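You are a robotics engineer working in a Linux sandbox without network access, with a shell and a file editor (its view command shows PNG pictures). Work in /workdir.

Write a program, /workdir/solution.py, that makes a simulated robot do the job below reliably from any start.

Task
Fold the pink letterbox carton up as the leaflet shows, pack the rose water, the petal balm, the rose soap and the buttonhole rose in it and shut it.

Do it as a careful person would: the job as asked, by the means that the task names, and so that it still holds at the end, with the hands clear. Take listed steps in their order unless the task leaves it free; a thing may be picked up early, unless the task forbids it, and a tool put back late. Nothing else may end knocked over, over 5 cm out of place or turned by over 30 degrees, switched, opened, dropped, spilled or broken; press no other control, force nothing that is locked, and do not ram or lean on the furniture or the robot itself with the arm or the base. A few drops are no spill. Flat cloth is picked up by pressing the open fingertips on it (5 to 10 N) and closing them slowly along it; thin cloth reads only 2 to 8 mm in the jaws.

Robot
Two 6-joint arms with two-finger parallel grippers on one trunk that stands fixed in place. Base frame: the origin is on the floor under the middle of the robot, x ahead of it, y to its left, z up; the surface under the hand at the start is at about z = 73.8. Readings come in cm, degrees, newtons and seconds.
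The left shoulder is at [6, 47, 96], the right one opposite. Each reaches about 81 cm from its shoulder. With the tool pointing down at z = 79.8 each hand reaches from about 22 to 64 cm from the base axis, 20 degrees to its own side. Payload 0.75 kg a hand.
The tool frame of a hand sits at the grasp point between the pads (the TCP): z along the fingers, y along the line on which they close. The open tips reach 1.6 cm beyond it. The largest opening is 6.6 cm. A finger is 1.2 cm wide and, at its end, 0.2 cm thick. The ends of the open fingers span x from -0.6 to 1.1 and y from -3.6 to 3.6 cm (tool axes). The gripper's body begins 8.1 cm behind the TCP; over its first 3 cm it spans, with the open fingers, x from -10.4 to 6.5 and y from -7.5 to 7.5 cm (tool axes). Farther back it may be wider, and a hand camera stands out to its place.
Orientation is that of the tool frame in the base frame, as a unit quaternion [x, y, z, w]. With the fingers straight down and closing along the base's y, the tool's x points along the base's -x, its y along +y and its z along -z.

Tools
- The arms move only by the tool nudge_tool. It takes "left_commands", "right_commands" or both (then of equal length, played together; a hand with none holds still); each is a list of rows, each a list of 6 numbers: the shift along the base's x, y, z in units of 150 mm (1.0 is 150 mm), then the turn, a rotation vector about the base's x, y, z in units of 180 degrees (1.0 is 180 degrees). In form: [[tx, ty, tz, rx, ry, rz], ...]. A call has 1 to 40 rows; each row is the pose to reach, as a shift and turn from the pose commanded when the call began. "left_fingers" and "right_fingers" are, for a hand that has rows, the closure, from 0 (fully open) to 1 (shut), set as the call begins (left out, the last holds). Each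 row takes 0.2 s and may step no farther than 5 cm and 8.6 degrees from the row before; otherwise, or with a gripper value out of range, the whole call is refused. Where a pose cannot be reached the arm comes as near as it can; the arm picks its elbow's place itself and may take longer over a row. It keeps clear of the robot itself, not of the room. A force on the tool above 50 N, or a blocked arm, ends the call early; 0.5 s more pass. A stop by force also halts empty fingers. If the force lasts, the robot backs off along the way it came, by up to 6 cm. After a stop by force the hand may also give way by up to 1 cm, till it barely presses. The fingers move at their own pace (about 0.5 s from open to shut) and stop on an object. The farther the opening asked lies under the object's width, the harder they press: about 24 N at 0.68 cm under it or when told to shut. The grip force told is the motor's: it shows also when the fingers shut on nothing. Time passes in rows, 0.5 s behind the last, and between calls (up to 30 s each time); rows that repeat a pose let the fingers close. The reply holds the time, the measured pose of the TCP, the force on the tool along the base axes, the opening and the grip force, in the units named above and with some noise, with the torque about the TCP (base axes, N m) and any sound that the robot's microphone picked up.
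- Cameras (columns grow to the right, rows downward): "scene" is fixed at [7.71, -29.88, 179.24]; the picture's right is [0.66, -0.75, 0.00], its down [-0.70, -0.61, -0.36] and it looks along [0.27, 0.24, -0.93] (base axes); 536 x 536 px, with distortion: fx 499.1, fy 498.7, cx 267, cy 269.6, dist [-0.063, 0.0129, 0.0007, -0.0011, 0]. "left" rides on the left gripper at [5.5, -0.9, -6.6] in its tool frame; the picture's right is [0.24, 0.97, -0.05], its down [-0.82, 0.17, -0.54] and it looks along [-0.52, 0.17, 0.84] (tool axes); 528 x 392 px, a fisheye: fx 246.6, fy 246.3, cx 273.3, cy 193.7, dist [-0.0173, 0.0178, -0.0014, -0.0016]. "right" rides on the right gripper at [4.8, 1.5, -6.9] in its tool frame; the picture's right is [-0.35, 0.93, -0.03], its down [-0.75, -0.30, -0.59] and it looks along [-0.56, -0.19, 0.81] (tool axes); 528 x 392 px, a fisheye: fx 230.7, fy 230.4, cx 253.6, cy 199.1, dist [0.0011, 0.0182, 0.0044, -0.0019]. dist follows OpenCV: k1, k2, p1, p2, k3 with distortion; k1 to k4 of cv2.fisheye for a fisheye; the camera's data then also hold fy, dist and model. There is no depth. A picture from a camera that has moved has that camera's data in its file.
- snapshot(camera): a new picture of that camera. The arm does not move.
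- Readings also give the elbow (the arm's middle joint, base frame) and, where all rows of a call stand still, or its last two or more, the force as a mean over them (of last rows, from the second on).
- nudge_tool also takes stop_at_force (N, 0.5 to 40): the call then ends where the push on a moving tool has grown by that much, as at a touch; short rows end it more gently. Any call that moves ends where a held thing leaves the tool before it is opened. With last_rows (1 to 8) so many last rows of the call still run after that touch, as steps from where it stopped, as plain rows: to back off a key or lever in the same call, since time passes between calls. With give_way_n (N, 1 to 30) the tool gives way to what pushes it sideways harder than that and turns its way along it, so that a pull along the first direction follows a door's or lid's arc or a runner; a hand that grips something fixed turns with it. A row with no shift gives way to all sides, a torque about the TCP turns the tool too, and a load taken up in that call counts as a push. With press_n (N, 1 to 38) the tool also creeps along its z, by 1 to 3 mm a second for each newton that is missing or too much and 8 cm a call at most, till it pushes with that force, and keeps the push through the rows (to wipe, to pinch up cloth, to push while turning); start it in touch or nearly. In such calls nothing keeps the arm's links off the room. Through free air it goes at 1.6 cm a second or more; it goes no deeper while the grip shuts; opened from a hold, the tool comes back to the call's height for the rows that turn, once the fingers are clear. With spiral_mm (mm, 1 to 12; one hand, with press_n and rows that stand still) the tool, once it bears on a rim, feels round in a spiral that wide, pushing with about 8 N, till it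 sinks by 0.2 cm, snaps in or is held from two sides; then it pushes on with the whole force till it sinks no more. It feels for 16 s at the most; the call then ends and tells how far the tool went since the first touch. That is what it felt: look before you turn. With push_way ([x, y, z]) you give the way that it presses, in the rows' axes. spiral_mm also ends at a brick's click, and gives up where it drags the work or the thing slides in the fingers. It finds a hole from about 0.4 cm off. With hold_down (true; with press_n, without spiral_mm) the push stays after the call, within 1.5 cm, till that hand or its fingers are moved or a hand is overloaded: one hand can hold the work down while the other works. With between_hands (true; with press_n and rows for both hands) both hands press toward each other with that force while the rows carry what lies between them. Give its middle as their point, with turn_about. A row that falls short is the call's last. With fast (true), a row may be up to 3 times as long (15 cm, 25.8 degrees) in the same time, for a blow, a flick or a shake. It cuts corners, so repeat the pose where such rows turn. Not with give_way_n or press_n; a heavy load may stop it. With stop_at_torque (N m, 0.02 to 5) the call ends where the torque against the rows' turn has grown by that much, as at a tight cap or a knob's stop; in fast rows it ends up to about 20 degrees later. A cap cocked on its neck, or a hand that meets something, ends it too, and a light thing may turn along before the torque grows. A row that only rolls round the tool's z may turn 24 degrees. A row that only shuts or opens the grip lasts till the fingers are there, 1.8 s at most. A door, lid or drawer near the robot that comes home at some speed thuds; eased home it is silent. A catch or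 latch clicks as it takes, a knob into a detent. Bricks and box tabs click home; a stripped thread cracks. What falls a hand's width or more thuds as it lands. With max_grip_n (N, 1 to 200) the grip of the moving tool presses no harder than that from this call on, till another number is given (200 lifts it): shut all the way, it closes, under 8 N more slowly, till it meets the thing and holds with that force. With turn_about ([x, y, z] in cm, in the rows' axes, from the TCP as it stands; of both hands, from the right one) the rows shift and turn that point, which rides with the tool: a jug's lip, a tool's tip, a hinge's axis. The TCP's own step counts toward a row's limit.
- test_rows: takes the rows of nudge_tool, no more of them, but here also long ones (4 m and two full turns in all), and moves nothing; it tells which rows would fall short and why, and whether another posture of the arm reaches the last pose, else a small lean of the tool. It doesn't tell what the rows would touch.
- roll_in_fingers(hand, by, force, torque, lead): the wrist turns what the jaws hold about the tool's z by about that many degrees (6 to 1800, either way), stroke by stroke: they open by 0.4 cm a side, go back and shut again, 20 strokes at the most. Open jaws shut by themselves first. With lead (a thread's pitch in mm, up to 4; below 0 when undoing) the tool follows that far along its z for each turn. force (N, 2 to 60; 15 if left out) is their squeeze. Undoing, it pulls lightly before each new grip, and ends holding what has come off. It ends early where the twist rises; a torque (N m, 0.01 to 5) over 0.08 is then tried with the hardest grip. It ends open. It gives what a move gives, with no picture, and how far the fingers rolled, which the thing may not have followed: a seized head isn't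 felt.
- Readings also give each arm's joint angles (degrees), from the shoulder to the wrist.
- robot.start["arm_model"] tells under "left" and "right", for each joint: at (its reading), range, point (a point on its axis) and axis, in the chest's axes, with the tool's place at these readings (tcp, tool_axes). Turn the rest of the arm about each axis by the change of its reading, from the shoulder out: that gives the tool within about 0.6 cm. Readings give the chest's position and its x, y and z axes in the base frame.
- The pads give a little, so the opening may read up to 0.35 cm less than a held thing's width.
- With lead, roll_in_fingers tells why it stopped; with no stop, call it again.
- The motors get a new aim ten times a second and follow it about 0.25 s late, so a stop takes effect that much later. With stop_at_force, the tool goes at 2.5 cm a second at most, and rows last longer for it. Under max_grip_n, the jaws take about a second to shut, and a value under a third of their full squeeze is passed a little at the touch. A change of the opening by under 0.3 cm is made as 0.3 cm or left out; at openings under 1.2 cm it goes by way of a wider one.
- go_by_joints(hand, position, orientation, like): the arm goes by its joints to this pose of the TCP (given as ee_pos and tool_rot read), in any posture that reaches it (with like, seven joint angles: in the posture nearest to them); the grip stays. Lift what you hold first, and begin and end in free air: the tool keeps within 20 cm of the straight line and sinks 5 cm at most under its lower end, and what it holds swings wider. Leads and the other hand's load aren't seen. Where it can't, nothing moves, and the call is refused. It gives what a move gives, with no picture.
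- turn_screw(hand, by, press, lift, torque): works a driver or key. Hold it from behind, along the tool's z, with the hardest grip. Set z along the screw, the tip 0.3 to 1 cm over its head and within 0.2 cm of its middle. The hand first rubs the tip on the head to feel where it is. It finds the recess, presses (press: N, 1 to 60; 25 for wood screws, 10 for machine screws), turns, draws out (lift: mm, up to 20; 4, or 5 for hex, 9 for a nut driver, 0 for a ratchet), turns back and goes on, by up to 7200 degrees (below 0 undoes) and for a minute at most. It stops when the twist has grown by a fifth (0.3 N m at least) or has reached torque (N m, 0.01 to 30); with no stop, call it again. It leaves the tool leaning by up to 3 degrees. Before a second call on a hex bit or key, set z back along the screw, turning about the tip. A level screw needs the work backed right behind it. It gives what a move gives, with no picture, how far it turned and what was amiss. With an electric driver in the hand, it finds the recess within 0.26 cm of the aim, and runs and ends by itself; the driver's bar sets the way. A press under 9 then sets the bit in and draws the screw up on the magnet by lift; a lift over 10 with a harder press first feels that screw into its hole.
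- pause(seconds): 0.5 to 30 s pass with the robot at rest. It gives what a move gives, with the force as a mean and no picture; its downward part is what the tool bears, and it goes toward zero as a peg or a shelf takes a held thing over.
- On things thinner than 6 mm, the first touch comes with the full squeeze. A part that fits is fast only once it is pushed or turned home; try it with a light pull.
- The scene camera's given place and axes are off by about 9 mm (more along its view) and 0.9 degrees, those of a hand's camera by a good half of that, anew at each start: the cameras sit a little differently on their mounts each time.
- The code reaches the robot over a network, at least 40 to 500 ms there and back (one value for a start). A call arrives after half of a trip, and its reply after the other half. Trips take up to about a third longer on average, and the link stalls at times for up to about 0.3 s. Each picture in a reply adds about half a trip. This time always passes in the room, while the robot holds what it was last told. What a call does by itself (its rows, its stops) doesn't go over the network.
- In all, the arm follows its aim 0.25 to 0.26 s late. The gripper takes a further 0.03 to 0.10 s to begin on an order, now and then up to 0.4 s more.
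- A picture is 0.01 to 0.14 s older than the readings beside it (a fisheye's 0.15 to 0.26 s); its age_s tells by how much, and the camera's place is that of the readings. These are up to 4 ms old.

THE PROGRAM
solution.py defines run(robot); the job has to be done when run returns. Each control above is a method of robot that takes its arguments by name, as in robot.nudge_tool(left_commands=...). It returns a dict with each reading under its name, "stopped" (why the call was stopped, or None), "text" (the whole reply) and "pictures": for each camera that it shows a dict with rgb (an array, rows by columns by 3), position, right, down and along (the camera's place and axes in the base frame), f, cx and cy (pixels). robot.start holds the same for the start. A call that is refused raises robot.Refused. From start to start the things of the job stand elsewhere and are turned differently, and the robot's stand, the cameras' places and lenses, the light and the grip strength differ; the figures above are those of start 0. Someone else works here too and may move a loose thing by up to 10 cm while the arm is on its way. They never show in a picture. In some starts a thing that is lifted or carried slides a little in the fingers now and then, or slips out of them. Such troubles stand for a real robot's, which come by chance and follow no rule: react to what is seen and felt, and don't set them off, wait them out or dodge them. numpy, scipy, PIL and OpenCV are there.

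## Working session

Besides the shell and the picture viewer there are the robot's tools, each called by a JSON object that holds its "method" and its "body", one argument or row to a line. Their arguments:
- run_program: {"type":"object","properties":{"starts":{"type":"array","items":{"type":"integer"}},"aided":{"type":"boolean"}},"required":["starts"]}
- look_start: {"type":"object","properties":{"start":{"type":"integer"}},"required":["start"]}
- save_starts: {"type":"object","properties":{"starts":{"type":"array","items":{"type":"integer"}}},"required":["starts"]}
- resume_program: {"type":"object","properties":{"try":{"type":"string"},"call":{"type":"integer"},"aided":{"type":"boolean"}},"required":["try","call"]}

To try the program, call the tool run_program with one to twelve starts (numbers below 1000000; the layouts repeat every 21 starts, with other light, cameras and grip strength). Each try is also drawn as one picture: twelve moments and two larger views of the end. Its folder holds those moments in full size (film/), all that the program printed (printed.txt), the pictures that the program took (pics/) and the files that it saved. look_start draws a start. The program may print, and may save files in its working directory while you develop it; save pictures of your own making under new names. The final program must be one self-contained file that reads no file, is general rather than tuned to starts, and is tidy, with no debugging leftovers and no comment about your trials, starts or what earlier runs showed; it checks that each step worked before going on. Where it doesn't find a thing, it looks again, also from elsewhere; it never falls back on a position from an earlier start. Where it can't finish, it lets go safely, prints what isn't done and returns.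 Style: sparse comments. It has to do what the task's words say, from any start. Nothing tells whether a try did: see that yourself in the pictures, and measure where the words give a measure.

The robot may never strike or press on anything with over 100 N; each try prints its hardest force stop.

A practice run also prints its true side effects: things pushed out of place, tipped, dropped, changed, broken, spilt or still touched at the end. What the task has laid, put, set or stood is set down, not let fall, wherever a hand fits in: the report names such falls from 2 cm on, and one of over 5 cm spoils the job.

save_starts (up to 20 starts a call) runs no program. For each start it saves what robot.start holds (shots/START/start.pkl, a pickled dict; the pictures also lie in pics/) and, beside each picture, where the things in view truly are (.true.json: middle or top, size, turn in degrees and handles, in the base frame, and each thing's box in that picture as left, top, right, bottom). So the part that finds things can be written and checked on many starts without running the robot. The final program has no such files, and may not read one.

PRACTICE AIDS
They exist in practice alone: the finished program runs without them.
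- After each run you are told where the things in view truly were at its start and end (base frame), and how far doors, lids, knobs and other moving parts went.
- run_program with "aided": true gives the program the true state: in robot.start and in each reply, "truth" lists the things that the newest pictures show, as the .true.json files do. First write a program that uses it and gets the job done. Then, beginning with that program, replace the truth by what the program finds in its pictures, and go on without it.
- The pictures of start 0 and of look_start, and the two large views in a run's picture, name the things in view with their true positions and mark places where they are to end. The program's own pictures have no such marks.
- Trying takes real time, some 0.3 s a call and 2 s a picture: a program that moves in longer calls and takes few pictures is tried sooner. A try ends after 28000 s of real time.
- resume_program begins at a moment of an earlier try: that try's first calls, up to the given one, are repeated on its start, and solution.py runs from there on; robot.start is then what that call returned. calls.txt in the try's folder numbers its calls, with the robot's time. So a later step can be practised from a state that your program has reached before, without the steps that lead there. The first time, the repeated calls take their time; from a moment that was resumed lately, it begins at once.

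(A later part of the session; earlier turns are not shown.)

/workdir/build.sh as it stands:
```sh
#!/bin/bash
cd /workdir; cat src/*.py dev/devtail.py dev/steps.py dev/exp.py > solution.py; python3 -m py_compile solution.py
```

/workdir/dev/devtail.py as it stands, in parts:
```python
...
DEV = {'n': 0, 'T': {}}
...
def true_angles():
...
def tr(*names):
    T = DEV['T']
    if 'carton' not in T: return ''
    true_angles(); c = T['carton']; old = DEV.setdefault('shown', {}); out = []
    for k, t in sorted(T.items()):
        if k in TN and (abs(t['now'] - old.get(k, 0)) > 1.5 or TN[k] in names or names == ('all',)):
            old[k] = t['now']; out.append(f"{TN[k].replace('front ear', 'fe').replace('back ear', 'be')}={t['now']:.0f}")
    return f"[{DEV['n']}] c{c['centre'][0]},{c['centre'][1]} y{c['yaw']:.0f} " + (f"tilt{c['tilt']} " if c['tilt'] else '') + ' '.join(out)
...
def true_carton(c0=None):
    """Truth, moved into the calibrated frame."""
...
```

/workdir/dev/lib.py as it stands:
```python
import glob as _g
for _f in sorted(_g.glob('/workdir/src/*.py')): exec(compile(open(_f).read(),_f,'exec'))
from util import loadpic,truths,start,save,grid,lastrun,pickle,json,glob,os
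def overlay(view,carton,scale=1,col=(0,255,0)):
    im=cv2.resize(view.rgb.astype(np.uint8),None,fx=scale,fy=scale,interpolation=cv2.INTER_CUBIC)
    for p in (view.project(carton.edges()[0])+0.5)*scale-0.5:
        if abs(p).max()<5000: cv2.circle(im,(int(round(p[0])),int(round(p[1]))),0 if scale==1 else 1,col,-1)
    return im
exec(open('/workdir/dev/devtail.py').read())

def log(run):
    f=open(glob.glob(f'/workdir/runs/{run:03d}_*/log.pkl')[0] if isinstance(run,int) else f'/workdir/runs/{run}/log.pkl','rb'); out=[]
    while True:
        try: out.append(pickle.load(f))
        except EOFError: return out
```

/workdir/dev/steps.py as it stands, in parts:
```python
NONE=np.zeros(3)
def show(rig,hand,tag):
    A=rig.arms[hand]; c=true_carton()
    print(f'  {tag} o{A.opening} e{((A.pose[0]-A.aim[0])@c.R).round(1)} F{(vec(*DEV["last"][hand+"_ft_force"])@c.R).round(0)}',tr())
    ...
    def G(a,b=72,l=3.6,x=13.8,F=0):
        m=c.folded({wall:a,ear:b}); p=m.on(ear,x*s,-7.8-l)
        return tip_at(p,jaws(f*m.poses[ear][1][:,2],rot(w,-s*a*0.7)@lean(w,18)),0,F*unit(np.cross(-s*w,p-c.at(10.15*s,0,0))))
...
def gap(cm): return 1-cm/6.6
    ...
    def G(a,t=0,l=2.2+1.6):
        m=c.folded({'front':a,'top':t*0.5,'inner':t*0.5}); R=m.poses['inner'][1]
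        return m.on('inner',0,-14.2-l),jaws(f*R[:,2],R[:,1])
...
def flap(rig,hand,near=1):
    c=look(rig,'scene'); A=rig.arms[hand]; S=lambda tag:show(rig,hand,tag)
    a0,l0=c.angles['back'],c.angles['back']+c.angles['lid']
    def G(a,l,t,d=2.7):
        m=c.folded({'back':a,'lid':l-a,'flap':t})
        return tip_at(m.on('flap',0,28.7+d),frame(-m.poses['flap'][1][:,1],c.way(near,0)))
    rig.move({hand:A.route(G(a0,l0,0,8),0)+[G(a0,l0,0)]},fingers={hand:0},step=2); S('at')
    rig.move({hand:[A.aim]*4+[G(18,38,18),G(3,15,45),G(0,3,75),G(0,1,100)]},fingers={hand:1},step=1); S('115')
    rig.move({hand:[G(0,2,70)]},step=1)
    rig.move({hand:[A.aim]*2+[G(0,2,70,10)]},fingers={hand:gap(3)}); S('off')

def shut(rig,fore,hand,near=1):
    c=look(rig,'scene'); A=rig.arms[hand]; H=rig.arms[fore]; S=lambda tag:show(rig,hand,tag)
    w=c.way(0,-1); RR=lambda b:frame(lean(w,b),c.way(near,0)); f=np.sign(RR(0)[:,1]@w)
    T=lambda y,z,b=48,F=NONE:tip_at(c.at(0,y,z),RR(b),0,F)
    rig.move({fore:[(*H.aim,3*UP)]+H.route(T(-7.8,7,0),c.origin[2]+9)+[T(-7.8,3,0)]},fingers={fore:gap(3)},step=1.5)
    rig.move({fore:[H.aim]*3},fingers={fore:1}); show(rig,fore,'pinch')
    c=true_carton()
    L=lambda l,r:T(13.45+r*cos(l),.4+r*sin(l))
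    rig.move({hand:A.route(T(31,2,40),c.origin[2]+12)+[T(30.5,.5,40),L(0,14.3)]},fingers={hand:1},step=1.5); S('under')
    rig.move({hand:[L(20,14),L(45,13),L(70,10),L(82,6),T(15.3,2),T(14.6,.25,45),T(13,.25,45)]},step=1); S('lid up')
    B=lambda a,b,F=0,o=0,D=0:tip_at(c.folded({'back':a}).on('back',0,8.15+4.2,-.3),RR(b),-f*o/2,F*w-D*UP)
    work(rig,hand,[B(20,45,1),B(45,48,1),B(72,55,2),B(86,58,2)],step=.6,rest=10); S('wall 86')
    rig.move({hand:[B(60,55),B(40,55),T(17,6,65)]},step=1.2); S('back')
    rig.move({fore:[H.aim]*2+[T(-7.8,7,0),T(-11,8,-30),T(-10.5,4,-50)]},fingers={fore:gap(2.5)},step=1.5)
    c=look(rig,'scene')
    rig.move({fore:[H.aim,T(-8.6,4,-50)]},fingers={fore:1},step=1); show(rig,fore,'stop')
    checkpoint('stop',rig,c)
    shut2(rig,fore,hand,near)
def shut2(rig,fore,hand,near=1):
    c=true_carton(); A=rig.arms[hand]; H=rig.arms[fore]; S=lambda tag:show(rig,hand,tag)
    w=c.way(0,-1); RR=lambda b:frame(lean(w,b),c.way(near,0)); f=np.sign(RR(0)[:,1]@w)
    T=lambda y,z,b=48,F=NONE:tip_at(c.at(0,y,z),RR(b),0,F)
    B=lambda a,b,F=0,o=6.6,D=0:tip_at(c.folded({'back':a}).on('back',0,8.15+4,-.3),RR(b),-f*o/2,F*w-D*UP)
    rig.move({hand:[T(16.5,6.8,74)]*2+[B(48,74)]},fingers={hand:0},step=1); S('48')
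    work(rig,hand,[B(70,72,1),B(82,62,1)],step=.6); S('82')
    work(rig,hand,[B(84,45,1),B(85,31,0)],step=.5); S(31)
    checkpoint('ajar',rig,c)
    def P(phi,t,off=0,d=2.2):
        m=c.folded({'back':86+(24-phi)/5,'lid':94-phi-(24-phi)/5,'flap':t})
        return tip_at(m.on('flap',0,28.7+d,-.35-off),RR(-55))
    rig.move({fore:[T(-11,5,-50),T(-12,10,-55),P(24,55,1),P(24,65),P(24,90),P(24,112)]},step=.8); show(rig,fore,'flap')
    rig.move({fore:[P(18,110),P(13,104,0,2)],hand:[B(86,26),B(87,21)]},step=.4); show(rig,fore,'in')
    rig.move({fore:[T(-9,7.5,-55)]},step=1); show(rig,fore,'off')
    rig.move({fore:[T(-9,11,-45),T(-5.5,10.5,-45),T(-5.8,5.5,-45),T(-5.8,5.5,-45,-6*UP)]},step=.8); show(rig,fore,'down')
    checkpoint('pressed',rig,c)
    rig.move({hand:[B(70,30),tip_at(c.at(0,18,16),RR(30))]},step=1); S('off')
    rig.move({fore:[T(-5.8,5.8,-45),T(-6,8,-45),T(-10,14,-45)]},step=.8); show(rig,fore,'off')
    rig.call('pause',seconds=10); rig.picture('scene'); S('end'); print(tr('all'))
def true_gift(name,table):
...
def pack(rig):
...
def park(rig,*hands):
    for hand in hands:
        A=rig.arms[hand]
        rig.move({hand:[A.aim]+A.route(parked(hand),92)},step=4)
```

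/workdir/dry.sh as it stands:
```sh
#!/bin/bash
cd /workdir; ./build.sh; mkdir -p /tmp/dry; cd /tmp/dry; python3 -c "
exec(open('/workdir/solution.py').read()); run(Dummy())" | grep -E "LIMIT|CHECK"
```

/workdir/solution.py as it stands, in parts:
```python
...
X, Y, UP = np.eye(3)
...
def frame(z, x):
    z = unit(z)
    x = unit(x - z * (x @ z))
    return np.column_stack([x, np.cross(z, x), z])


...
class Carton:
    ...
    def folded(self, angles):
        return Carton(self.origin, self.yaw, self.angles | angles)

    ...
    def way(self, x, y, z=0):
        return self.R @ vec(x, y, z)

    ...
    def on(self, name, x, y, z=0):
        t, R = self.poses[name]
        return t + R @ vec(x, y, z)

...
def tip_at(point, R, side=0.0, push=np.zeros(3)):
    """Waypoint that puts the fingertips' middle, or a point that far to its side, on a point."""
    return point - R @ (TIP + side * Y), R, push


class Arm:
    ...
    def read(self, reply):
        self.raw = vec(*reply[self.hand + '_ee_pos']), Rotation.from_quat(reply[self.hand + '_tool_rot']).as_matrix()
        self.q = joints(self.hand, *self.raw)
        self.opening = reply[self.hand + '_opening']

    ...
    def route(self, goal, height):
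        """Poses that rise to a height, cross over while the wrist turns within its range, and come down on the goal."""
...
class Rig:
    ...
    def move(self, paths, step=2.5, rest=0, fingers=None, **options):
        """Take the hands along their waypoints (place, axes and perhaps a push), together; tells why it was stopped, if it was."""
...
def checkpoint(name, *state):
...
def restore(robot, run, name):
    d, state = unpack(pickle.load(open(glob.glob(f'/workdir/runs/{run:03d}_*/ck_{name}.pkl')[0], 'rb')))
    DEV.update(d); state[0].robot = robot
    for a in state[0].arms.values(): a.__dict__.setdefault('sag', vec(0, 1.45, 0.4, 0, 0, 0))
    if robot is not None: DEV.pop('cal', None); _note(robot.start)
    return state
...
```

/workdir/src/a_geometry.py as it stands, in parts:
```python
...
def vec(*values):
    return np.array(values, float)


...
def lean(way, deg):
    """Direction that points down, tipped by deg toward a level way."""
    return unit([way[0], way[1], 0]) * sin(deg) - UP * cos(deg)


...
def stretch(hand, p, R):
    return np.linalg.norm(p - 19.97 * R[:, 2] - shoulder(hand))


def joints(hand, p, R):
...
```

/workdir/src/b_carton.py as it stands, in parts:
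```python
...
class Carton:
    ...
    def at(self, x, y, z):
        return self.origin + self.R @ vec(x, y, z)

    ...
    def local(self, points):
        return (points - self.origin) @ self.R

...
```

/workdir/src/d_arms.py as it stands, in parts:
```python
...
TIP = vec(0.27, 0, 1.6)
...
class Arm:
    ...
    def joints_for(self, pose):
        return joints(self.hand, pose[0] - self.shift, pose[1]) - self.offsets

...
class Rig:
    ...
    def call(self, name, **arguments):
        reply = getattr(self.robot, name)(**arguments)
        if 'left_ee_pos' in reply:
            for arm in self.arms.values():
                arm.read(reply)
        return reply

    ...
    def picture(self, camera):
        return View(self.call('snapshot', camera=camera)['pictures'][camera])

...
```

```bash
cd /workdir && python3 - <<'E'
s=open('dev/steps.py').read()
s=s.replace("G(0,3,75),G(0,1,100)]","G(0,3,75),G(0,1,115)]")
a=s.index("    rig.move({hand:A.route(T(31,2,40)"); b=s.index("    B=lambda a,b,F=0,o=0,D=0")
s=s[:a]+"""    def G(l,t,d=2.7):
        m=c.folded({'back':0,'lid':l,'flap':t})
        return tip_at(m.on('flap',0,28.7+d),frame(-m.poses['flap'][1][:,1],c.way(near,0)))
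    l0,t0=c.angles['back']+c.angles['lid'],c.angles['flap']
    rig.move({hand:A.route(G(l0,t0,7),c.origin[2]+12)+[G(l0,t0)]},fingers={hand:gap(4)},step=2); S('at')
    rig.move({hand:[A.aim]*4+[G(25,55),G(50,55),G(72,50)]},fingers={hand:1},step=1.5,rest=5); S('72')
    rig.move({hand:[G(50,60),G(25,70),G(20,100),G(20,60)]},step=1.5)
    rig.move({hand:[A.aim]*2+[G(20,60,7)]},fingers={hand:gap(3)},step=1.5); S('off')
    rig.move({hand:[T(34,9,40),T(32,2.5),L(8,13)]},fingers={hand:1},step=1.5); S('under')
    rig.move({hand:[L(25,13),L(45,12.5),L(70,10),L(82,6),T(15.3,2),T(14.6,.25,45),T(13,.25,45)]},step=1); S('lid up')
"""+s[b:]
open('dev/steps.py','w').write(s)
E
cat > dev/exp.py <<'E'
def run(robot):
    rig,c=restore(robot,66,'flap')
    park(rig,'right'); L=rig.arms['left']; rig.move({'left':(*L.aim,3*UP)}); park(rig,'left')
    pack(rig)
    checkpoint('packed',rig,c)
    shut(rig,'left','right')
E
awk '/^def run/,0' runs/062_start14/solution.py; ./dry.sh
```

```text
def run(robot):
    rig,c=restore(robot,60,'flap')
    park(rig,'right','left')
    pack(rig)
    checkpoint('packed',rig,c)
    shut(rig,'left','right')
CHECKPOINT packed call 224
CHECKPOINT stop call 236
CHECKPOINT ajar call 239
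CHECKPOINT pressed call 243
```

{"method": "resume_program", "body": {
  "try": "066_start14",
  "call": 166,
  "aided": true
}}

```text
start 14: the program ran to its end; ended at 669 s after 79 calls; force stops 0; side effects: none; picture: runs/067_start14/film.png
truly, at the start (base frame, cm): pink letterbox carton middle [42.5, 0.4, 74.3], turned -178.0 degrees; rose water middle [43.6, 39.8, 75.5], turned 146.0 degrees; pink letterbox carton inside top [42.5, 0.3, 74.5], turned -178.0 degrees; petal balm middle [62.7, 25.8, 75.4], turned -16.0 degrees; rose soap middle [39.6, -45.1, 75.3], turned 66.0 degrees; buttonhole rose middle [39.2, -37.1, 76.2], turned 78.0 degrees; pink letterbox carton right front ear middle [29.3, 10.7, 74.3], turned to -0.0 degrees (shut 90.0, open 0.0); pink letterbox carton front wall middle [42.1, 11.2, 74.3], turned to -0.0 degrees (shut 90.0, open 0.0); pink letterbox carton wall top middle [42.0, 14.2, 74.3], turned to -0.0 degrees (shut 90.0, open 0.0); pink letterbox carton right side middle [29.7, 0.0, 74.3], turned to 0.0 degrees (shut 90.0, open 0.0); pink letterbox carton inner wall middle [41.9, 17.2, 74.3], turned to -0.0 degrees (shut 90.0, open 0.0); pink letterbox carton right back ear middle [30.1, -10.8, 74.3], turned to 0.0 degrees (shut 90.0, open 0.0); pink letterbox carton right lid wing middle [31.5, -21.4, 74.3], turned to 0.0 degrees (shut 90.0, open 0.0); pink letterbox carton back wall middle [42.9, -10.4, 74.3], turned to -0.0 degrees (shut 90.0, open 0.0); pink letterbox carton lid middle [43.2, -20.7, 74.3], turned to 0.0 degrees (shut 90.0, open 0.0); pink letterbox carton left front ear middle [54.9, 11.6, 74.3], turned to -0.0 degrees (shut 90.0, open 0.0)
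truly, at the end (base frame, cm): pink letterbox carton middle [42.6, 1.7, 74.3], turned 169.0 degrees; rose water middle [48.3, 2.0, 75.8], turned -101.0 degrees; pink letterbox carton inside top [42.6, 1.6, 74.5], turned 169.0 degrees; petal balm middle [43.1, 3.4, 75.7], turned -11.0 degrees; rose soap middle [38.0, 5.0, 75.6], turned -100.0 degrees; buttonhole rose middle [41.2, -2.6, 76.5], turned 60.0 degrees; pink letterbox carton lid middle [40.6, -8.6, 85.9], turned to 50.5 degrees (shut 90.0, open 0.0); pink letterbox carton wall top middle [44.1, 9.4, 79.7], turned to 79.9 degrees (shut 90.0, open 0.0); pink letterbox carton lid flap middle [41.1, -6.0, 95.1], turned to 31.7 degrees (shut 90.0, open 0.0); pink letterbox carton front wall middle [44.2, 9.8, 77.0], turned to 89.6 degrees (shut 90.0, open 0.0); pink letterbox carton inner wall middle [44.0, 9.1, 77.2], turned to 99.2 degrees (shut 90.0, open 0.0); pink letterbox carton left lid wing middle [50.2, -8.4, 85.9], turned to 99.2 degrees (shut 90.0, open 0.0); pink letterbox carton right front ear middle [37.0, 10.8, 77.0], turned to 89.6 degrees (shut 90.0, open 0.0); pink letterbox carton right lid wing middle [31.7, -4.8, 85.9], turned to 96.9 degrees (shut 90.0, open 0.0); pink letterbox carton back wall middle [40.7, -8.0, 76.3], turned to 48.3 degrees (shut 90.0, open 0.0); pink letterbox carton left side middle [52.6, -0.2, 77.0], turned to 89.1 degrees (shut 90.0, open 0.0)
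truly, parts that move: pink letterbox carton right front ear turns from 90 (shut) to 0 (open) degrees: -0 at the start, -0 to 89.6 on the way, 89.6 at the end; pink letterbox carton front wall turns from 90 (shut) to 0 (open) degrees: -0 at the start, -0 to 90 on the way, 89.6 at the end; pink letterbox carton wall top turns from 90 (shut) to 0 (open) degrees: -0 at the start, -0 to 80.3 on the way, 79.9 at the end; pink letterbox carton right side turns from 90 (shut) to 0 (open) degrees: 0 at the start, 0 to 89.7 on the way, 89.6 at the end; pink letterbox carton inner wall turns from 90 (shut) to 0 (open) degrees: -0 at the start, -0 to 100.1 on the way, 99.2 at the end; pink letterbox carton right back ear turns from 90 (shut) to 0 (open) degrees: 0 at the start, 0 to 90 on the way, 90 at the end; pink letterbox carton right lid wing turns from 90 (shut) to 0 (open) degrees: 0 at the start, 0 to 168.6 on the way, 96.9 at the end; pink letterbox carton back wall turns from 90 (shut) to 0 (open) degrees: -0 at the start, -0 to 90.5 on the way, 48.3 at the end
5.49 -1.25  1.55] -271 0
  grip o3.82 e[ 0.1 -0.1 -0.2] F[ 0. -1.  2.] [188] c42.8,2.0 y169 
  over o3.82 e[ 0.1 -0.  -0.2] F[-1. -2.  2.] [190] c42.8,2.0 y169 
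  down o3.82 e[ 0.1  0.1 -0.2] F[-1. -3.  2.] [192] c42.8,2.0 y169 
rose soap (5.2, -2.4, 90) [ 5.21 -2.3   1.35] -270 0
  grip o4.87 e[ 0.3  0.  -0.5] F[ 2. -1.  3.] [200] c42.6,2.0 y169 
  over o4.87 e[ 0.1 -0.1 -0.1] F[-1.  1.  2.] [201] c42.6,2.0 y169 
  down o4.87 e[-0.1  0.2  0.3] F[-1.  2.  2.] [205] c42.6,2.0 y169 
petal balm (-0.2, -1.8, 0) [-0.19 -1.68  1.45] -180 0
  grip o0.74 e[ 0.1  0.  -0.1] F[-1. -0.  3.] [213] c42.6,2.0 y169 
  over o0.74 e[ 0.2  0.1 -0.2] F[2. 2. 2.] [214] c42.6,2.0 y169 
  down o0.74 e[-0.  -0.1  0.1] F[-1. -4.  2.] [217] c42.6,2.0 y169 
buttonhole rose (0.6, 4.0, 180) [0.57 4.56 2.25] -109 105
CHECKPOINT packed call 220
  pinch o0.84 e[ 0.  -0.  -0.2] F[-4.  2.  4.] [223] c42.6,1.9 y169 
  at o3.96 e[-0.2  0.1  0.2] F[5. 3. 4.] [224] c42.6,1.9 y169 
  72 o0.19 e[-0.3  0.2  0.2] F[ 8. 17.  1.] [225] c42.6,2.0 y169 back=4 lid=67 flap=52
  off o2.98 e[-0.  -0.1  0.5] F[ 2. -0. -5.] [227] c42.6,2.0 y169 back=2 lid=20 flap=49
  under o0.0 e[-0.2 -0.   0.2] F[4. 3. 3.] [228] c42.6,2.0 y169 
  lid up o0.0 e[-0.1  0.   0.1] F[4. 5. 4.] [229] c42.6,2.0 y169 back=34 lid=47
  wall 86 o0.0 e[-0.1  0.  -0. ] F[4. 8. 4.] [230] c42.7,2.0 y169 back=84 lid=33 be+=89
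  back o0.0 e[-0.1 -0.1  0.3] F[-6. -4. -6.] [231] c42.7,2.0 y169 back=36 lid=32
  stop o0.0 e[-0.1 -0.  -0. ] F[ 4. -2.  4.] [234] c42.7,2.0 y169 
CHECKPOINT stop call 234
  48 o6.58 e[-0.1 -0.   0.1] F[5. 6. 5.] [235] c42.7,2.2 y169 back=61 lid=46
  82 o6.58 e[-0.1  0.1  0.2] F[ 1.  4. -5.] [236] c42.7,2.2 y169 back=77
  31 o6.58 e[-0.1 -0.2  0.3] F[5. 8. 4.] [237] c42.7,2.2 y169 back=86 lid=71
CHECKPOINT ajar call 237
  flap o0.0 e[-0.3 -0.4  0.1] F[ 8. -5.  5.] [238] c42.7,1.8 y169 be-=89 lid=78 flap=52
  in o0.0 e[-0.   0.   0.1] F[-2.  1.  3.] [239] c42.6,1.7 y169 back=90 be-=91 lid=84 flap=50
  off o0.0 e[-0. -0. -0.] F[-9.  3. -5.] [240] c42.6,1.7 y169 
  down o0.0 e[-0.2  0.1  0.4] F[-1.  1. 12.] [241] c42.6,1.7 y169 lid=88 flap=13
CHECKPOINT pressed call 241
  off o6.58 e[ 0.  -0.   0.4] F[-6. -6. -2.] [242] c42.6,1.7 y169 
  off o0.0 e[ 0.  -0.1  0. ] F[-10.   4.  -4.] [243] c42.6,1.7 y169 back=48 lid=50 flap=32
  end o6.58 e[0.1 0.  0.4] F[-6. -8. -2.] [245] c42.6,1.7 y169 
[245] c42.6,1.7 y169 back=48 front=90 inner=99 be-=91 fe-=90 wing-=99 side-=89 lid=50 flap=32 be+=90 fe+=90 wing+=97 side+=90 top=80
```

```bash
cd /workdir && python3 - <<'E'
s=open('dev/steps.py').read()
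a=s.index("    def P(phi,t,off=0"); b=s.index("    rig.move({fore:[T(-9,11,-45)")
s=s[:a]+"""    shut3(rig,fore,hand,near)
def shut3(rig,fore,hand,near=1):
    c=true_carton(); A=rig.arms[hand]; H=rig.arms[fore]; S=lambda tag:show(rig,hand,tag)
    w=c.way(0,-1); RR=lambda b:frame(lean(w,b),c.way(near,0)); f=np.sign(RR(0)[:,1]@w)
    T=lambda y,z,b=48,F=NONE:tip_at(c.at(0,y,z),RR(b),0,F)
    B=lambda a,b,F=0,o=6.6,D=0:tip_at(c.folded({'back':a}).on('back',0,8.15+4,-.3),RR(b),-f*o/2,F*w-D*UP)
    def P(phi,t,h=1.6):
        m=c.folded({'back':86,'lid':94-phi,'flap':t}); _,y,z=c.local(m.on('flap',0,33.2))
        return T(y-.35+.18*h,z-h,-30)
    rig.move({fore:[T(-11,4.5,-50),P(23,20),P(23,45),P(23,65),P(23,85),P(22,106)]},step=.6); show(rig,fore,'flap')
    rig.move({fore:[P(17,103,.5),P(11,96,-2)],hand:[B(86,25),B(87,19)]},step=.4); show(rig,fore,'in')
    rig.move({fore:[T(-9,7,-30)]},step=1); show(rig,fore,'off')
"""+s[b:]
s=s.replace("T(-11,4.5,-50),P(23,20)","T(-12,4.5,-50),T(-12,8,-30)")
open('dev/steps.py','w').write(s)
E
cat > dev/exp.py <<'E'
def run(robot):
    rig,c=restore(robot,67,'ajar')
    print(tr('all'))
    shut3(rig,'left','right')
E
./dry.sh
```

```text
CHECKPOINT pressed call 241
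```

{"method": "resume_program", "body": {
  "try": "067_start14",
  "call": 237,
  "aided": true
}}

```text
start 14: the program ran to its end; ended at 670 s after 8 calls; force stops 0; side effects: none; picture: runs/068_start14/film.png
truly, at the start (base frame, cm): pink letterbox carton middle [42.5, 0.4, 74.3], turned -178.0 degrees; rose water middle [43.6, 39.8, 75.5], turned 146.0 degrees; pink letterbox carton inside top [42.5, 0.3, 74.5], turned -178.0 degrees; petal balm middle [62.7, 25.8, 75.4], turned -16.0 degrees; rose soap middle [39.6, -45.1, 75.3], turned 66.0 degrees; buttonhole rose middle [39.2, -37.1, 76.2], turned 78.0 degrees; pink letterbox carton right front ear middle [29.3, 10.7, 74.3], turned to -0.0 degrees (shut 90.0, open 0.0); pink letterbox carton front wall middle [42.1, 11.2, 74.3], turned to -0.0 degrees (shut 90.0, open 0.0); pink letterbox carton wall top middle [42.0, 14.2, 74.3], turned to -0.0 degrees (shut 90.0, open 0.0); pink letterbox carton right side middle [29.7, 0.0, 74.3], turned to 0.0 degrees (shut 90.0, open 0.0); pink letterbox carton inner wall middle [41.9, 17.2, 74.3], turned to -0.0 degrees (shut 90.0, open 0.0); pink letterbox carton right back ear middle [30.1, -10.8, 74.3], turned to 0.0 degrees (shut 90.0, open 0.0); pink letterbox carton right lid wing middle [31.5, -21.4, 74.3], turned to 0.0 degrees (shut 90.0, open 0.0); pink letterbox carton back wall middle [42.9, -10.4, 74.3], turned to -0.0 degrees (shut 90.0, open 0.0); pink letterbox carton lid middle [43.2, -20.7, 74.3], turned to 0.0 degrees (shut 90.0, open 0.0); pink letterbox carton left front ear middle [54.9, 11.6, 74.3], turned to -0.0 degrees (shut 90.0, open 0.0)
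truly, at the end (base frame, cm): pink letterbox carton middle [42.9, 2.1, 74.3], turned 170.0 degrees; rose water middle [48.5, 2.7, 75.8], turned -99.0 degrees; pink letterbox carton inside top [42.9, 2.0, 74.5], turned 170.0 degrees; petal balm middle [43.3, 3.9, 75.7], turned -9.0 degrees; rose soap middle [38.1, 5.4, 75.6], turned -99.0 degrees; buttonhole rose middle [41.5, -2.1, 76.5], turned 61.0 degrees; pink letterbox carton lid flap middle [40.9, -9.9, 94.4], turned to 63.3 degrees (shut 90.0, open 0.0); pink letterbox carton lid middle [40.7, -10.7, 85.6], turned to 38.7 degrees (shut 90.0, open 0.0); pink letterbox carton wall top middle [44.2, 9.9, 79.7], turned to 82.0 degrees (shut 90.0, open 0.0); pink letterbox carton front wall middle [44.2, 10.2, 77.0], turned to 89.5 degrees (shut 90.0, open 0.0); pink letterbox carton inner wall middle [44.1, 9.5, 77.1], turned to 97.2 degrees (shut 90.0, open 0.0); pink letterbox carton right lid wing middle [31.7, -7.2, 86.2], turned to 96.9 degrees (shut 90.0, open 0.0); pink letterbox carton left lid wing middle [50.3, -10.3, 86.2], turned to 99.2 degrees (shut 90.0, open 0.0); pink letterbox carton back wall middle [41.2, -7.8, 76.2], turned to 43.7 degrees (shut 90.0, open 0.0); pink letterbox carton left side middle [52.9, 0.5, 77.0], turned to 88.9 degrees (shut 90.0, open 0.0); pink letterbox carton right back ear middle [34.4, -4.5, 77.0], turned to 86.9 degrees (shut 90.0, open 0.0)
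truly, parts that move: pink letterbox carton right front ear turns from 90 (shut) to 0 (open) degrees: -0 at the start, -0 to 90 on the way, 89.6 at the end; pink letterbox carton front wall turns from 90 (shut) to 0 (open) degrees: -0 at the start, -0 to 89.5 on the way, 89.5 at the end; pink letterbox carton wall top turns from 90 (shut) to 0 (open) degrees: -0 at the start, -0 to 82 on the way, 82 at the end; pink letterbox carton right side turns from 90 (shut) to 0 (open) degrees: 0 at the start, 0 to 89.7 on the way, 89.6 at the end; pink letterbox carton inner wall turns from 90 (shut) to 0 (open) degrees: -0 at the start, -0 to 100.1 on the way, 97.2 at the end; pink letterbox carton right back ear turns from 90 (shut) to 0 (open) degrees: 0 at the start, 0 to 90 on the way, 86.9 at the end; pink letterbox carton right lid wing turns from 90 (shut) to 0 (open) degrees: 0 at the start, 0 to 97 on the way, 96.9 at the end; pink letterbox carton back wall turns from 90 (shut) to 0 (open) degrees: -0 at the start, -0 to 90.5 on the way, 43.7 at the end
[237] c42.7,2.2 y169 back=86 front=90 inner=99 be-=90 fe-=90 wing-=99 side-=89 lid=71 flap=49 be+=89 fe+=90 wing+=97 side+=90 top=80
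  flap o0.0 e[-0.7 -0.9  0.4] F[ 12. -12.   9.] [238] c43.0,1.5 y167 back=90 lid=68 flap=93
  in o0.0 e[-0.2 -0.5 -0.3] F[-10.   3.  -6.] [239] c43.1,2.4 y170 lid=70 top=82
  off o0.0 e[-0.1 -0.6 -0.8] F[-10.   1.  -7.] [240] c43.0,2.5 y170 flap=70
  down o0.0 e[-0.1 -0.6 -0.6] F[-3. -3.  8.] [241] c43.2,2.9 y171 back=86 inner=98 lid=77 flap=112
CHECKPOINT pressed call 241
  off o6.58 e[-0.  -0.   0.4] F[-7. -7. -3.] [242] c43.0,2.6 y170 
  off o0.0 e[-0.  0.  0.] F[-8.  3. -4.] [243] c42.9,2.1 y170 back=44 lid=39 flap=63
  end o6.58 e[-0.   0.1  0.4] F[-6. -7. -3.] [245] c42.9,2.1 y170 
[245] c42.9,2.1 y170 back=44 front=90 inner=97 be-=89 fe-=90 wing-=99 side-=89 lid=39 flap=63 be+=89 fe+=90 wing+=97 side+=90 top=82
```

View /workdir/runs/068_start14/film.png

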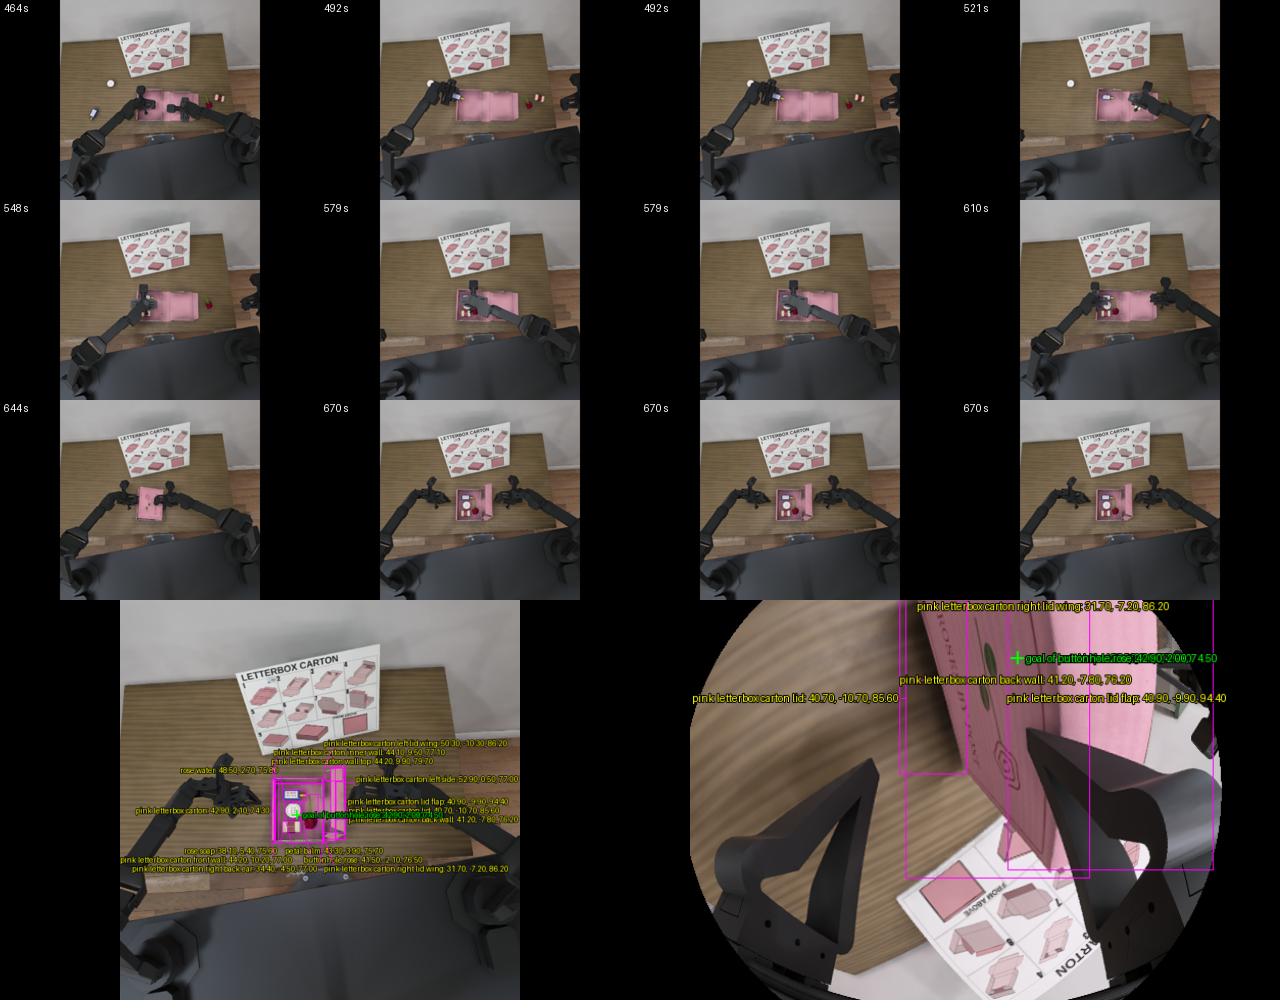

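```bash
cd /workdir && python3 - <<'E'
import sys; sys.path.insert(0,'/workdir/dev')
from lib import *
rig,c=restore(None,67,'ajar'); c=true_carton()
for n,name,last,arms,T in log(68):
    p,R=arms['left'][2]; a,Ra=arms['left'][1]
    print(n,c.local(p+R@TIP),c.local(a+Ra@TIP),{k:(c.local(vec(*t['pivot'])+DEV['ref'][0]*[1,1,0]),t['now']) for k,t in T.items() if k in('lid','lid flap')})
print(c.origin,DEV['T']['carton']['centre'])
E
```

```text
238 [-0.77 -6.99  5.5 ] [-0.   -6.15  5.06] {'lid': (array([-0.12,  8.73,  5.35]), 68.2), 'lid flap': (array([-0.71, -5.43, 11.05]), 92.8)}
239 [-0.23 -8.08  5.56] [-0.   -7.55  5.85] {'lid': (array([-0.35,  7.77,  5.35]), 69.8), 'lid flap': (array([-0.29, -6.57, 10.55]), 92.0)}
240 [-0.04 -9.61  6.22] [ 0. -9.  7.] {'lid': (array([-0.35,  7.77,  5.35]), 71.0), 'lid flap': (array([-0.27, -6.67, 10.25]), 70.2)}
241 [-0.05 -6.46  4.84] [-0.  -5.8  5.5] {'lid': (array([-0.54,  7.73,  5.35]), 76.7), 'lid flap': (array([-0.13, -6.84,  9.95]), 112.1)}
242 [ 0.01 -6.28  4.88] [-0.  -5.8  5.5] {'lid': (array([-0.3 ,  8.08,  5.35]), 76.6), 'lid flap': (array([-0.09, -6.53,  9.95]), 110.7)}
243 [ -0.02 -10.    14.02] [  0. -10.  14.] {'lid': (array([-0.44, 12.03,  3.75]), 38.7), 'lid flap': (array([-0.51, 14.05, 18.95]), 63.3)}
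244 [ -0.02 -10.05  14.03] [  0. -10.  14.] {'lid': (array([-0.44, 12.03,  3.75]), 38.7), 'lid flap': (array([-0.51, 14.05, 18.95]), 63.3)}
[42.97  2.77 74.25] [42.7, 2.2, 74.3]
```

```bash
cd /workdir && python3 - <<'E'
import sys; sys.path.insert(0,'/workdir/dev')
from lib import *
rig,c=restore(None,67,'ajar'); c=true_carton(); A=rig.arms['left']
for run in (67,68):
  for n,name,last,arms,T in log(run):
    if n<236: continue
    sent,aim,pose=arms['left']
    qs,qa,q=joints('left',*sent),A.joints_for(aim),A.joints_for(pose)
    print(n,qa.round(1),'sent-aim',(qs-qa).round(1),'q-aim',(q-qa).round(1),last['left_ft_force'], round(stretch('left',*sent),1))
E
ls runs/068_start14/film runs/068_start14/pics | tail -20
```

```text
236 [-24.8  43.4  91.8 -70.8  52.2  32.8] sent-aim [-0.3 -0.2 -0.9 -0.2 -0.2 -0.4] q-aim [ 0.   0.1 -0.3 -0.  -0.3 -0.1] [-0.9, 1.9, 1.9] 46.5
237 [-24.8  43.4  91.8 -70.8  52.2  32.8] sent-aim [-0.2 -0.2 -0.9 -0.1 -0.2 -0.4] q-aim [ 0.   0.1 -0.3 -0.  -0.3 -0.1] [-1.7, 1.6, 1.4] 46.5
238 [-26.7  38.9  91.1 -73.7  55.2  29.3] sent-aim [-0.2 -0.2 -0.9 -0.1 -0.2 -0.3] q-aim [ 0.5 -0.1 -0.1  0.4  0.  -0. ] [-6.5, 6.6, 4.9] 46.7
239 [-25.5  41.7  91.8 -75.3  54.8  33.7] sent-aim [ 0.2 -0.2  0.  -0.1 -0.2  0.3] q-aim [-0.1 -0.1 -0.1  0.1 -0.1  0.1] [1.7, -1.1, 2.9] 46.2
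240 [-22.9  40.2  93.4 -74.   56.6  34.5] sent-aim [ 0.2 -2.7  0.   0.2  0.3  0.3] q-aim [-0.1 -0.1  0.   0.3 -0.4 -0.1] [8.0, -5.0, -4.7] 45.7
241 [-29.6  41.3  88.8 -63.6  48.9  21.6] sent-aim [ 0.2  0.5  0.4  0.3 -0.4  0.3] q-aim [-0.  -0.5  0.1 -0.4 -0.3  0.1] [0.9, -1.5, 12.2] 47.1
242 [-29.6  41.3  88.8 -63.6  48.9  21.6] sent-aim [ 0.2  0.5  0.4  0.3 -0.4  0.3] q-aim [-0.  -0.5  0.1 -0.4 -0.3  0.1] [0.0, -0.6, 12.8] 47.1
243 [-24.6  29.9  90.7 -56.7  57.5  14.6] sent-aim [ 0.2 -2.7  0.   0.2  0.3 -0.4] q-aim [-0.  -0.1 -0.   0.4 -0.  -0.4] [9.1, -5.4, -3.7] 46.6
244 [-24.6  29.9  90.7 -56.7  57.5  14.6] sent-aim [ 0.2 -2.7  0.   0.2  0.3 -0.4] q-aim [-0.  -0.1  0.   0.4 -0.  -0.4] [8.8, -5.0, -4.0] 46.6
238 [-33.8  40.1  83.9 -41.   47.9   0.2] sent-aim [-0.2 -0.2 -0.9 -0.1 -0.2 -0.4] q-aim [ 1.  -0.5 -0.2  0.5 -0.1 -0.1] [-9.3, 14.5, 9.0] 49.1
239 [-32.3  38.4  85.5 -40.9  48.7   1.4] sent-aim [ 0.2 -2.7  0.   0.2  0.3  0.3] q-aim [ 0.5  0.4 -0.2  0.5  0.2 -0. ] [9.6, -5.2, -5.9] 48.3
240 [-30.7  36.3  86.9 -40.5  50.1   2.3] sent-aim [ 0.2 -2.7  0.   0.2  0.3  0.3] q-aim [ 0.5  0.8 -0.1  0.7  0.  -0.1] [10.0, -2.8, -7.4] 47.8
241 [-29.2  41.3  88.7 -63.4  49.4  21.8] sent-aim [ 0.2  0.5  0.4  0.3 -0.4  0.3] q-aim [ 0.6  0.4  0.5  0.2 -0.4  0.4] [3.5, 2.3, 7.5] 47.1
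242 [-29.2  41.3  88.7 -63.4  49.4  21.8] sent-aim [ 0.2  0.5  0.4  0.3 -0.4  0.3] q-aim [ 0.4  0.4  0.5 -0.1 -0.3  0.5] [3.2, 0.1, 6.2] 47.1
243 [-24.3  30.   90.4 -56.6  58.1  14.9] sent-aim [ 0.2 -2.7  0.   0.2  0.3 -0.4] q-aim [-0.1 -0.  -0.2  0.4  0.  -0.3] [7.8, -4.1, -4.2] 46.7
244 [-24.3  30.   90.4 -56.6  58.1  14.9] sent-aim [ 0.2 -2.7  0.   0.2  0.3 -0.4] q-aim [-0.  -0.  -0.2  0.4  0.1 -0.3] [8.2, -4.8, -4.5] 46.7
runs/068_start14/film:
00_464s.png
01_492s.png
02_492s.png
03_521s.png
04_548s.png
05_579s.png
06_579s.png
07_610s.png
08_644s.png
09_670s.png
10_670s.png
11_670s.png

runs/068_start14/pics:
305_scene.json
305_scene.png
```

```bash
cd /workdir && python3 - <<'E'
s=open('dev/steps.py').read()
a=s.index("    def P(phi,t,h=1.6"); b=s.index("    rig.call('pause',seconds=10)")
s=s[:a]+"""    N=lambda y,z,b,D=0:tip_at(c.at(0,y,z),RR(b),f*3.3,-D*UP)
    rig.move({fore:[T(-12,5,-50)]},step=1)
    rig.move({fore:[N(-14,9,-40),N(-12,10,-30)]},fingers={fore:0},step=1.5)
    rig.move({fore:[N(-9.7,8.6,-30),N(-8.6,7.6,-27),N(-7.3,7.2,-22)]},step=.5); show(rig,fore,'90')
    rig.move({fore:[N(-6,7.2,-15)],hand:[B(86,60)]},step=.5); show(rig,fore,'105')
    rig.move({fore:[N(-6.9,6.1,-12)],hand:[B(87,72)]},step=.3); show(rig,fore,'in')
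    rig.move({fore:[N(-7.7,6.1,3),N(-7.7,6.1,6,5)],hand:[B(88,72)]},step=.3,rest=3); show(rig,fore,'down')
    checkpoint('pressed',rig,c)
    rig.move({hand:[B(70,72),tip_at(c.at(0,18,16),RR(50))]},step=1); S('off')
    rig.move({fore:[N(-7.7,6.4,6),N(-8,8,6),N(-12,16,-20)]},step=.8); show(rig,fore,'off')
"""+s[b:]
open('dev/steps.py','w').write(s)
E
./dry.sh
```

```text
CHECKPOINT pressed call 243
```

{"method": "resume_program", "body": {
  "try": "067_start14",
  "call": 237,
  "aided": true
}}

```text
start 14: the program ran to its end; ended at 669 s after 10 calls; force stops 0; side effects: none; picture: runs/069_start14/film.png
truly, at the start (base frame, cm): pink letterbox carton middle [42.5, 0.4, 74.3], turned -178.0 degrees; rose water middle [43.6, 39.8, 75.5], turned 146.0 degrees; pink letterbox carton inside top [42.5, 0.3, 74.5], turned -178.0 degrees; petal balm middle [62.7, 25.8, 75.4], turned -16.0 degrees; rose soap middle [39.6, -45.1, 75.3], turned 66.0 degrees; buttonhole rose middle [39.2, -37.1, 76.2], turned 78.0 degrees; pink letterbox carton right front ear middle [29.3, 10.7, 74.3], turned to -0.0 degrees (shut 90.0, open 0.0); pink letterbox carton front wall middle [42.1, 11.2, 74.3], turned to -0.0 degrees (shut 90.0, open 0.0); pink letterbox carton wall top middle [42.0, 14.2, 74.3], turned to -0.0 degrees (shut 90.0, open 0.0); pink letterbox carton right side middle [29.7, 0.0, 74.3], turned to 0.0 degrees (shut 90.0, open 0.0); pink letterbox carton inner wall middle [41.9, 17.2, 74.3], turned to -0.0 degrees (shut 90.0, open 0.0); pink letterbox carton right back ear middle [30.1, -10.8, 74.3], turned to 0.0 degrees (shut 90.0, open 0.0); pink letterbox carton right lid wing middle [31.5, -21.4, 74.3], turned to 0.0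 degrees (shut 90.0, open 0.0); pink letterbox carton back wall middle [42.9, -10.4, 74.3], turned to -0.0 degrees (shut 90.0, open 0.0); pink letterbox carton lid middle [43.2, -20.7, 74.3], turned to 0.0 degrees (shut 90.0, open 0.0); pink letterbox carton left front ear middle [54.9, 11.6, 74.3], turned to -0.0 degrees (shut 90.0, open 0.0)
truly, at the end (base frame, cm): pink letterbox carton middle [43.0, 1.0, 74.3], turned 168.0 degrees; rose water middle [48.7, 1.2, 75.8], turned -102.0 degrees; pink letterbox carton inside top [42.9, 0.9, 74.5], turned 168.0 degrees; petal balm middle [43.5, 2.7, 75.7], turned -11.0 degrees; rose soap middle [38.4, 4.4, 75.6], turned -101.0 degrees; buttonhole rose middle [41.5, -3.3, 76.5], turned 59.0 degrees; pink letterbox carton lid flap middle [40.9, -8.9, 95.4], turned to -26.2 degrees (shut 90.0, open 0.0); pink letterbox carton lid middle [40.8, -9.4, 85.8], turned to 52.2 degrees (shut 90.0, open 0.0); pink letterbox carton wall top middle [44.6, 8.7, 79.7], turned to 79.9 degrees (shut 90.0, open 0.0); pink letterbox carton right lid wing middle [31.9, -5.4, 85.8], turned to 96.2 degrees (shut 90.0, open 0.0); pink letterbox carton left lid wing middle [50.4, -9.3, 85.8], turned to 98.7 degrees (shut 90.0, open 0.0); pink letterbox carton inner wall middle [44.5, 8.3, 77.2], turned to 99.2 degrees (shut 90.0, open 0.0); pink letterbox carton front wall middle [44.7, 9.0, 77.0], turned to 89.6 degrees (shut 90.0, open 0.0); pink letterbox carton back wall middle [40.9, -8.8, 76.3], turned to 46.4 degrees (shut 90.0, open 0.0); pink letterbox carton right back ear middle [34.2, -5.3, 77.0], turned to 86.9 degrees (shut 90.0, open 0.0); pink letterbox carton left back ear middle [48.4, -8.2, 77.0], turned to 88.8 degrees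 (shut 90.0, open 0.0)
truly, parts that move: pink letterbox carton right front ear turns from 90 (shut) to 0 (open) degrees: -0 at the start, -0 to -0 on the way, -0 at the end; pink letterbox carton front wall turns from 90 (shut) to 0 (open) degrees: -0 at the start, -0 to 89.6 on the way, 89.6 at the end; pink letterbox carton wall top turns from 90 (shut) to 0 (open) degrees: -0 at the start, -0 to 79.9 on the way, 79.9 at the end; pink letterbox carton right side turns from 90 (shut) to 0 (open) degrees: 0 at the start, 0 to 89.6 on the way, 89.6 at the end; pink letterbox carton inner wall turns from 90 (shut) to 0 (open) degrees: -0 at the start, -0 to 99.2 on the way, 99.2 at the end; pink letterbox carton right back ear turns from 90 (shut) to 0 (open) degrees: 0 at the start, 0 to 89.6 on the way, 86.9 at the end; pink letterbox carton right lid wing turns from 90 (shut) to 0 (open) degrees: 0 at the start, 0 to 96.9 on the way, 96.2 at the end; pink letterbox carton back wall turns from 90 (shut) to 0 (open) degrees: -0 at the start, -0 to 89.2 on the way, 46.4 at the end
[237] c42.7,2.2 y169 back=86 front=90 inner=99 be-=90 fe-=90 wing-=99 side-=89 lid=71 flap=49 be+=89 fe+=90 wing+=97 side+=90 top=80
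  90 o6.6 e[-0.6 -1.   0.3] F[ 12. -14.   5.] [240] c43.2,1.8 y168 flap=32
  105 o6.62 e[-1.3 -1.6  1.5] F[ 13. -20.  14.] [241] c43.8,0.9 y167 back=85 flap=26
  in o6.6 e[-1.  -1.3  0.4] F[ 2. -7.  5.] [242] c43.7,1.1 y168 back=87 lid=81 flap=-21
  down o6.6 e[-0.2 -0.4 -0.3] F[10. -9.  4.] [243] c43.3,1.5 y170 back=89 lid=93 flap=-74
CHECKPOINT pressed call 243
  off o6.58 e[0.1 0.  0.3] F[-1.  0. -6.] [244] c43.2,1.5 y170 
  off o6.58 e[-0.1 -0.  -0. ] F[-8.  4. -0.] [245] c43.0,1.0 y168 back=49 be-=89 lid=53 flap=-26 be+=87
  end o6.58 e[0.1 0.1 0.3] F[ 0.  0. -5.] [247] c43.0,1.0 y168 back=46
[247] c43.0,1.0 y168 back=46 front=90 inner=99 be-=89 fe-=90 wing-=99 side-=90 lid=52 flap=-26 be+=87 fe+=90 wing+=96 side+=90 top=80
```

```bash
cd /workdir && python3 - <<'E'
s=open('dev/steps.py').read()
a=s.index("    rig.move({fore:[T(-12,5,-50)]},step=1)"); b=s.index("    rig.move({fore:[N(-6,7.2,-15)]")
s=s[:a]+"""    rig.move({fore:[T(-13,5,-50),T(-14,13,-40)]},step=1.5)
    rig.move({fore:[N(-12,10,-30)]},fingers={fore:0},step=1.5); show(rig,fore,'near')
    for k in ((-10.2,8.9,-30),(-9.6,8.5,-30),(-9.1,7.9,-28),(-8.5,7.4,-27),(-7.3,7.2,-22)):
        rig.move({fore:N(*k)},step=.5); show(rig,fore,k); rig.picture(fore)
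    if true_angles()['flap']<70 and not isinstance(rig.robot,Dummy): return
"""+s[b:]
open('dev/steps.py','w').write(s)
E
./dry.sh
```

```text
CHECKPOINT pressed call 247
```

{"method": "resume_program", "body": {
  "try": "067_start14",
  "call": 237,
  "aided": true
}}

```text
start 14: the program ran to its end; ended at 649 s after 12 calls; force stops 0; side effects: giftbox lid is still touched; giftbox flap is still touched; picture: runs/070_start14/film.png
truly, at the start (base frame, cm): pink letterbox carton middle [42.5, 0.4, 74.3], turned -178.0 degrees; rose water middle [43.6, 39.8, 75.5], turned 146.0 degrees; pink letterbox carton inside top [42.5, 0.3, 74.5], turned -178.0 degrees; petal balm middle [62.7, 25.8, 75.4], turned -16.0 degrees; rose soap middle [39.6, -45.1, 75.3], turned 66.0 degrees; buttonhole rose middle [39.2, -37.1, 76.2], turned 78.0 degrees; pink letterbox carton right front ear middle [29.3, 10.7, 74.3], turned to -0.0 degrees (shut 90.0, open 0.0); pink letterbox carton front wall middle [42.1, 11.2, 74.3], turned to -0.0 degrees (shut 90.0, open 0.0); pink letterbox carton wall top middle [42.0, 14.2, 74.3], turned to -0.0 degrees (shut 90.0, open 0.0); pink letterbox carton right side middle [29.7, 0.0, 74.3], turned to 0.0 degrees (shut 90.0, open 0.0); pink letterbox carton inner wall middle [41.9, 17.2, 74.3], turned to -0.0 degrees (shut 90.0, open 0.0); pink letterbox carton right back ear middle [30.1, -10.8, 74.3], turned to 0.0 degrees (shut 90.0, open 0.0); pink letterbox carton right lid wing middle [31.5, -21.4, 74.3], turned to 0.0 degrees (shut 90.0, open 0.0); pink letterbox carton back wall middle [42.9, -10.4, 74.3], turned to -0.0 degrees (shut 90.0, open 0.0); pink letterbox carton lid middle [43.2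, -20.7, 74.3], turned to 0.0 degrees (shut 90.0, open 0.0); pink letterbox carton left front ear middle [54.9, 11.6, 74.3], turned to -0.0 degrees (shut 90.0, open 0.0)
truly, at the end (base frame, cm): pink letterbox carton middle [43.1, 2.0, 74.3], turned 168.0 degrees; pink letterbox carton lid flap middle [44.7, 9.4, 84.5], turned to 48.0 degrees (shut 90.0, open 0.0); pink letterbox carton back wall middle [41.4, -6.2, 77.0], turned to 85.4 degrees (shut 90.0, open 0.0); pink letterbox carton lid middle [42.8, 0.5, 82.5], turned to 72.3 degrees (shut 90.0, open 0.0); pink letterbox carton inner wall middle [44.6, 9.3, 77.2], turned to 99.2 degrees (shut 90.0, open 0.0); pink letterbox carton right lid wing middle [33.8, 3.5, 80.8], turned to 96.9 degrees (shut 90.0, open 0.0); pink letterbox carton right side middle [33.2, 4.0, 77.0], turned to 89.6 degrees (shut 90.0, open 0.0); leaflet middle [75.5, -9.0, 87.5], turned -87.0 degrees
truly, parts that move: pink letterbox carton right front ear turns from 90 (shut) to 0 (open) degrees: -0 at the start, -0 to -0 on the way, -0 at the end; pink letterbox carton front wall turns from 90 (shut) to 0 (open) degrees: -0 at the start, -0 to 89.6 on the way, 89.6 at the end; pink letterbox carton wall top turns from 90 (shut) to 0 (open) degrees: -0 at the start, -0 to 79.9 on the way, 79.9 at the end; pink letterbox carton right side turns from 90 (shut) to 0 (open) degrees: 0 at the start, 0 to 89.6 on the way, 89.6 at the end; pink letterbox carton inner wall turns from 90 (shut) to 0 (open) degrees: -0 at the start, -0 to 99.2 on the way, 99.2 at the end; pink letterbox carton right back ear turns from 90 (shut) to 0 (open) degrees: 0 at the start, 0 to 89.4 on the way, 89.4 at the end; pink letterbox carton right lid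 wing turns from 90 (shut) to 0 (open) degrees: 0 at the start, 0 to 96.9 on the way, 96.9 at the end; pink letterbox carton back wall turns from 90 (shut) to 0 (open) degrees: -0 at the start, -0 to 86.6 on the way, 85.4 at the end
[237] c42.7,2.2 y169 back=86 front=90 inner=99 be-=90 fe-=90 wing-=99 side-=89 lid=71 flap=49 be+=89 fe+=90 wing+=97 side+=90 top=80
  near o6.58 e[-0.1 -0.   0. ] F[ 9. -3.  1.] [239] c42.7,2.2 y169 
  (-10.2, 8.9, -30) o6.58 e[-0. -0.  0.] F[ 8. -4.  2.] [240] c42.7,2.2 y169 
  (-9.6, 8.5, -30) o6.58 e[-0.  0. -0.] F[ 9. -5.  1.] [242] c42.7,2.2 y169 
  (-9.1, 7.9, -28) o6.58 e[-0.1 -0.1  0. ] F[ 9. -4.  1.] [244] c42.7,2.2 y169 
  (-8.5, 7.4, -27) o6.6 e[-0.1 -0.2 -0.1] F[10. -5.  0.] [246] c42.7,2.2 y169 
  (-7.3, 7.2, -22) o6.62 e[-0.7 -1.2  0.3] F[ 13. -16.   6.] [248] c43.1,2.0 y168
```

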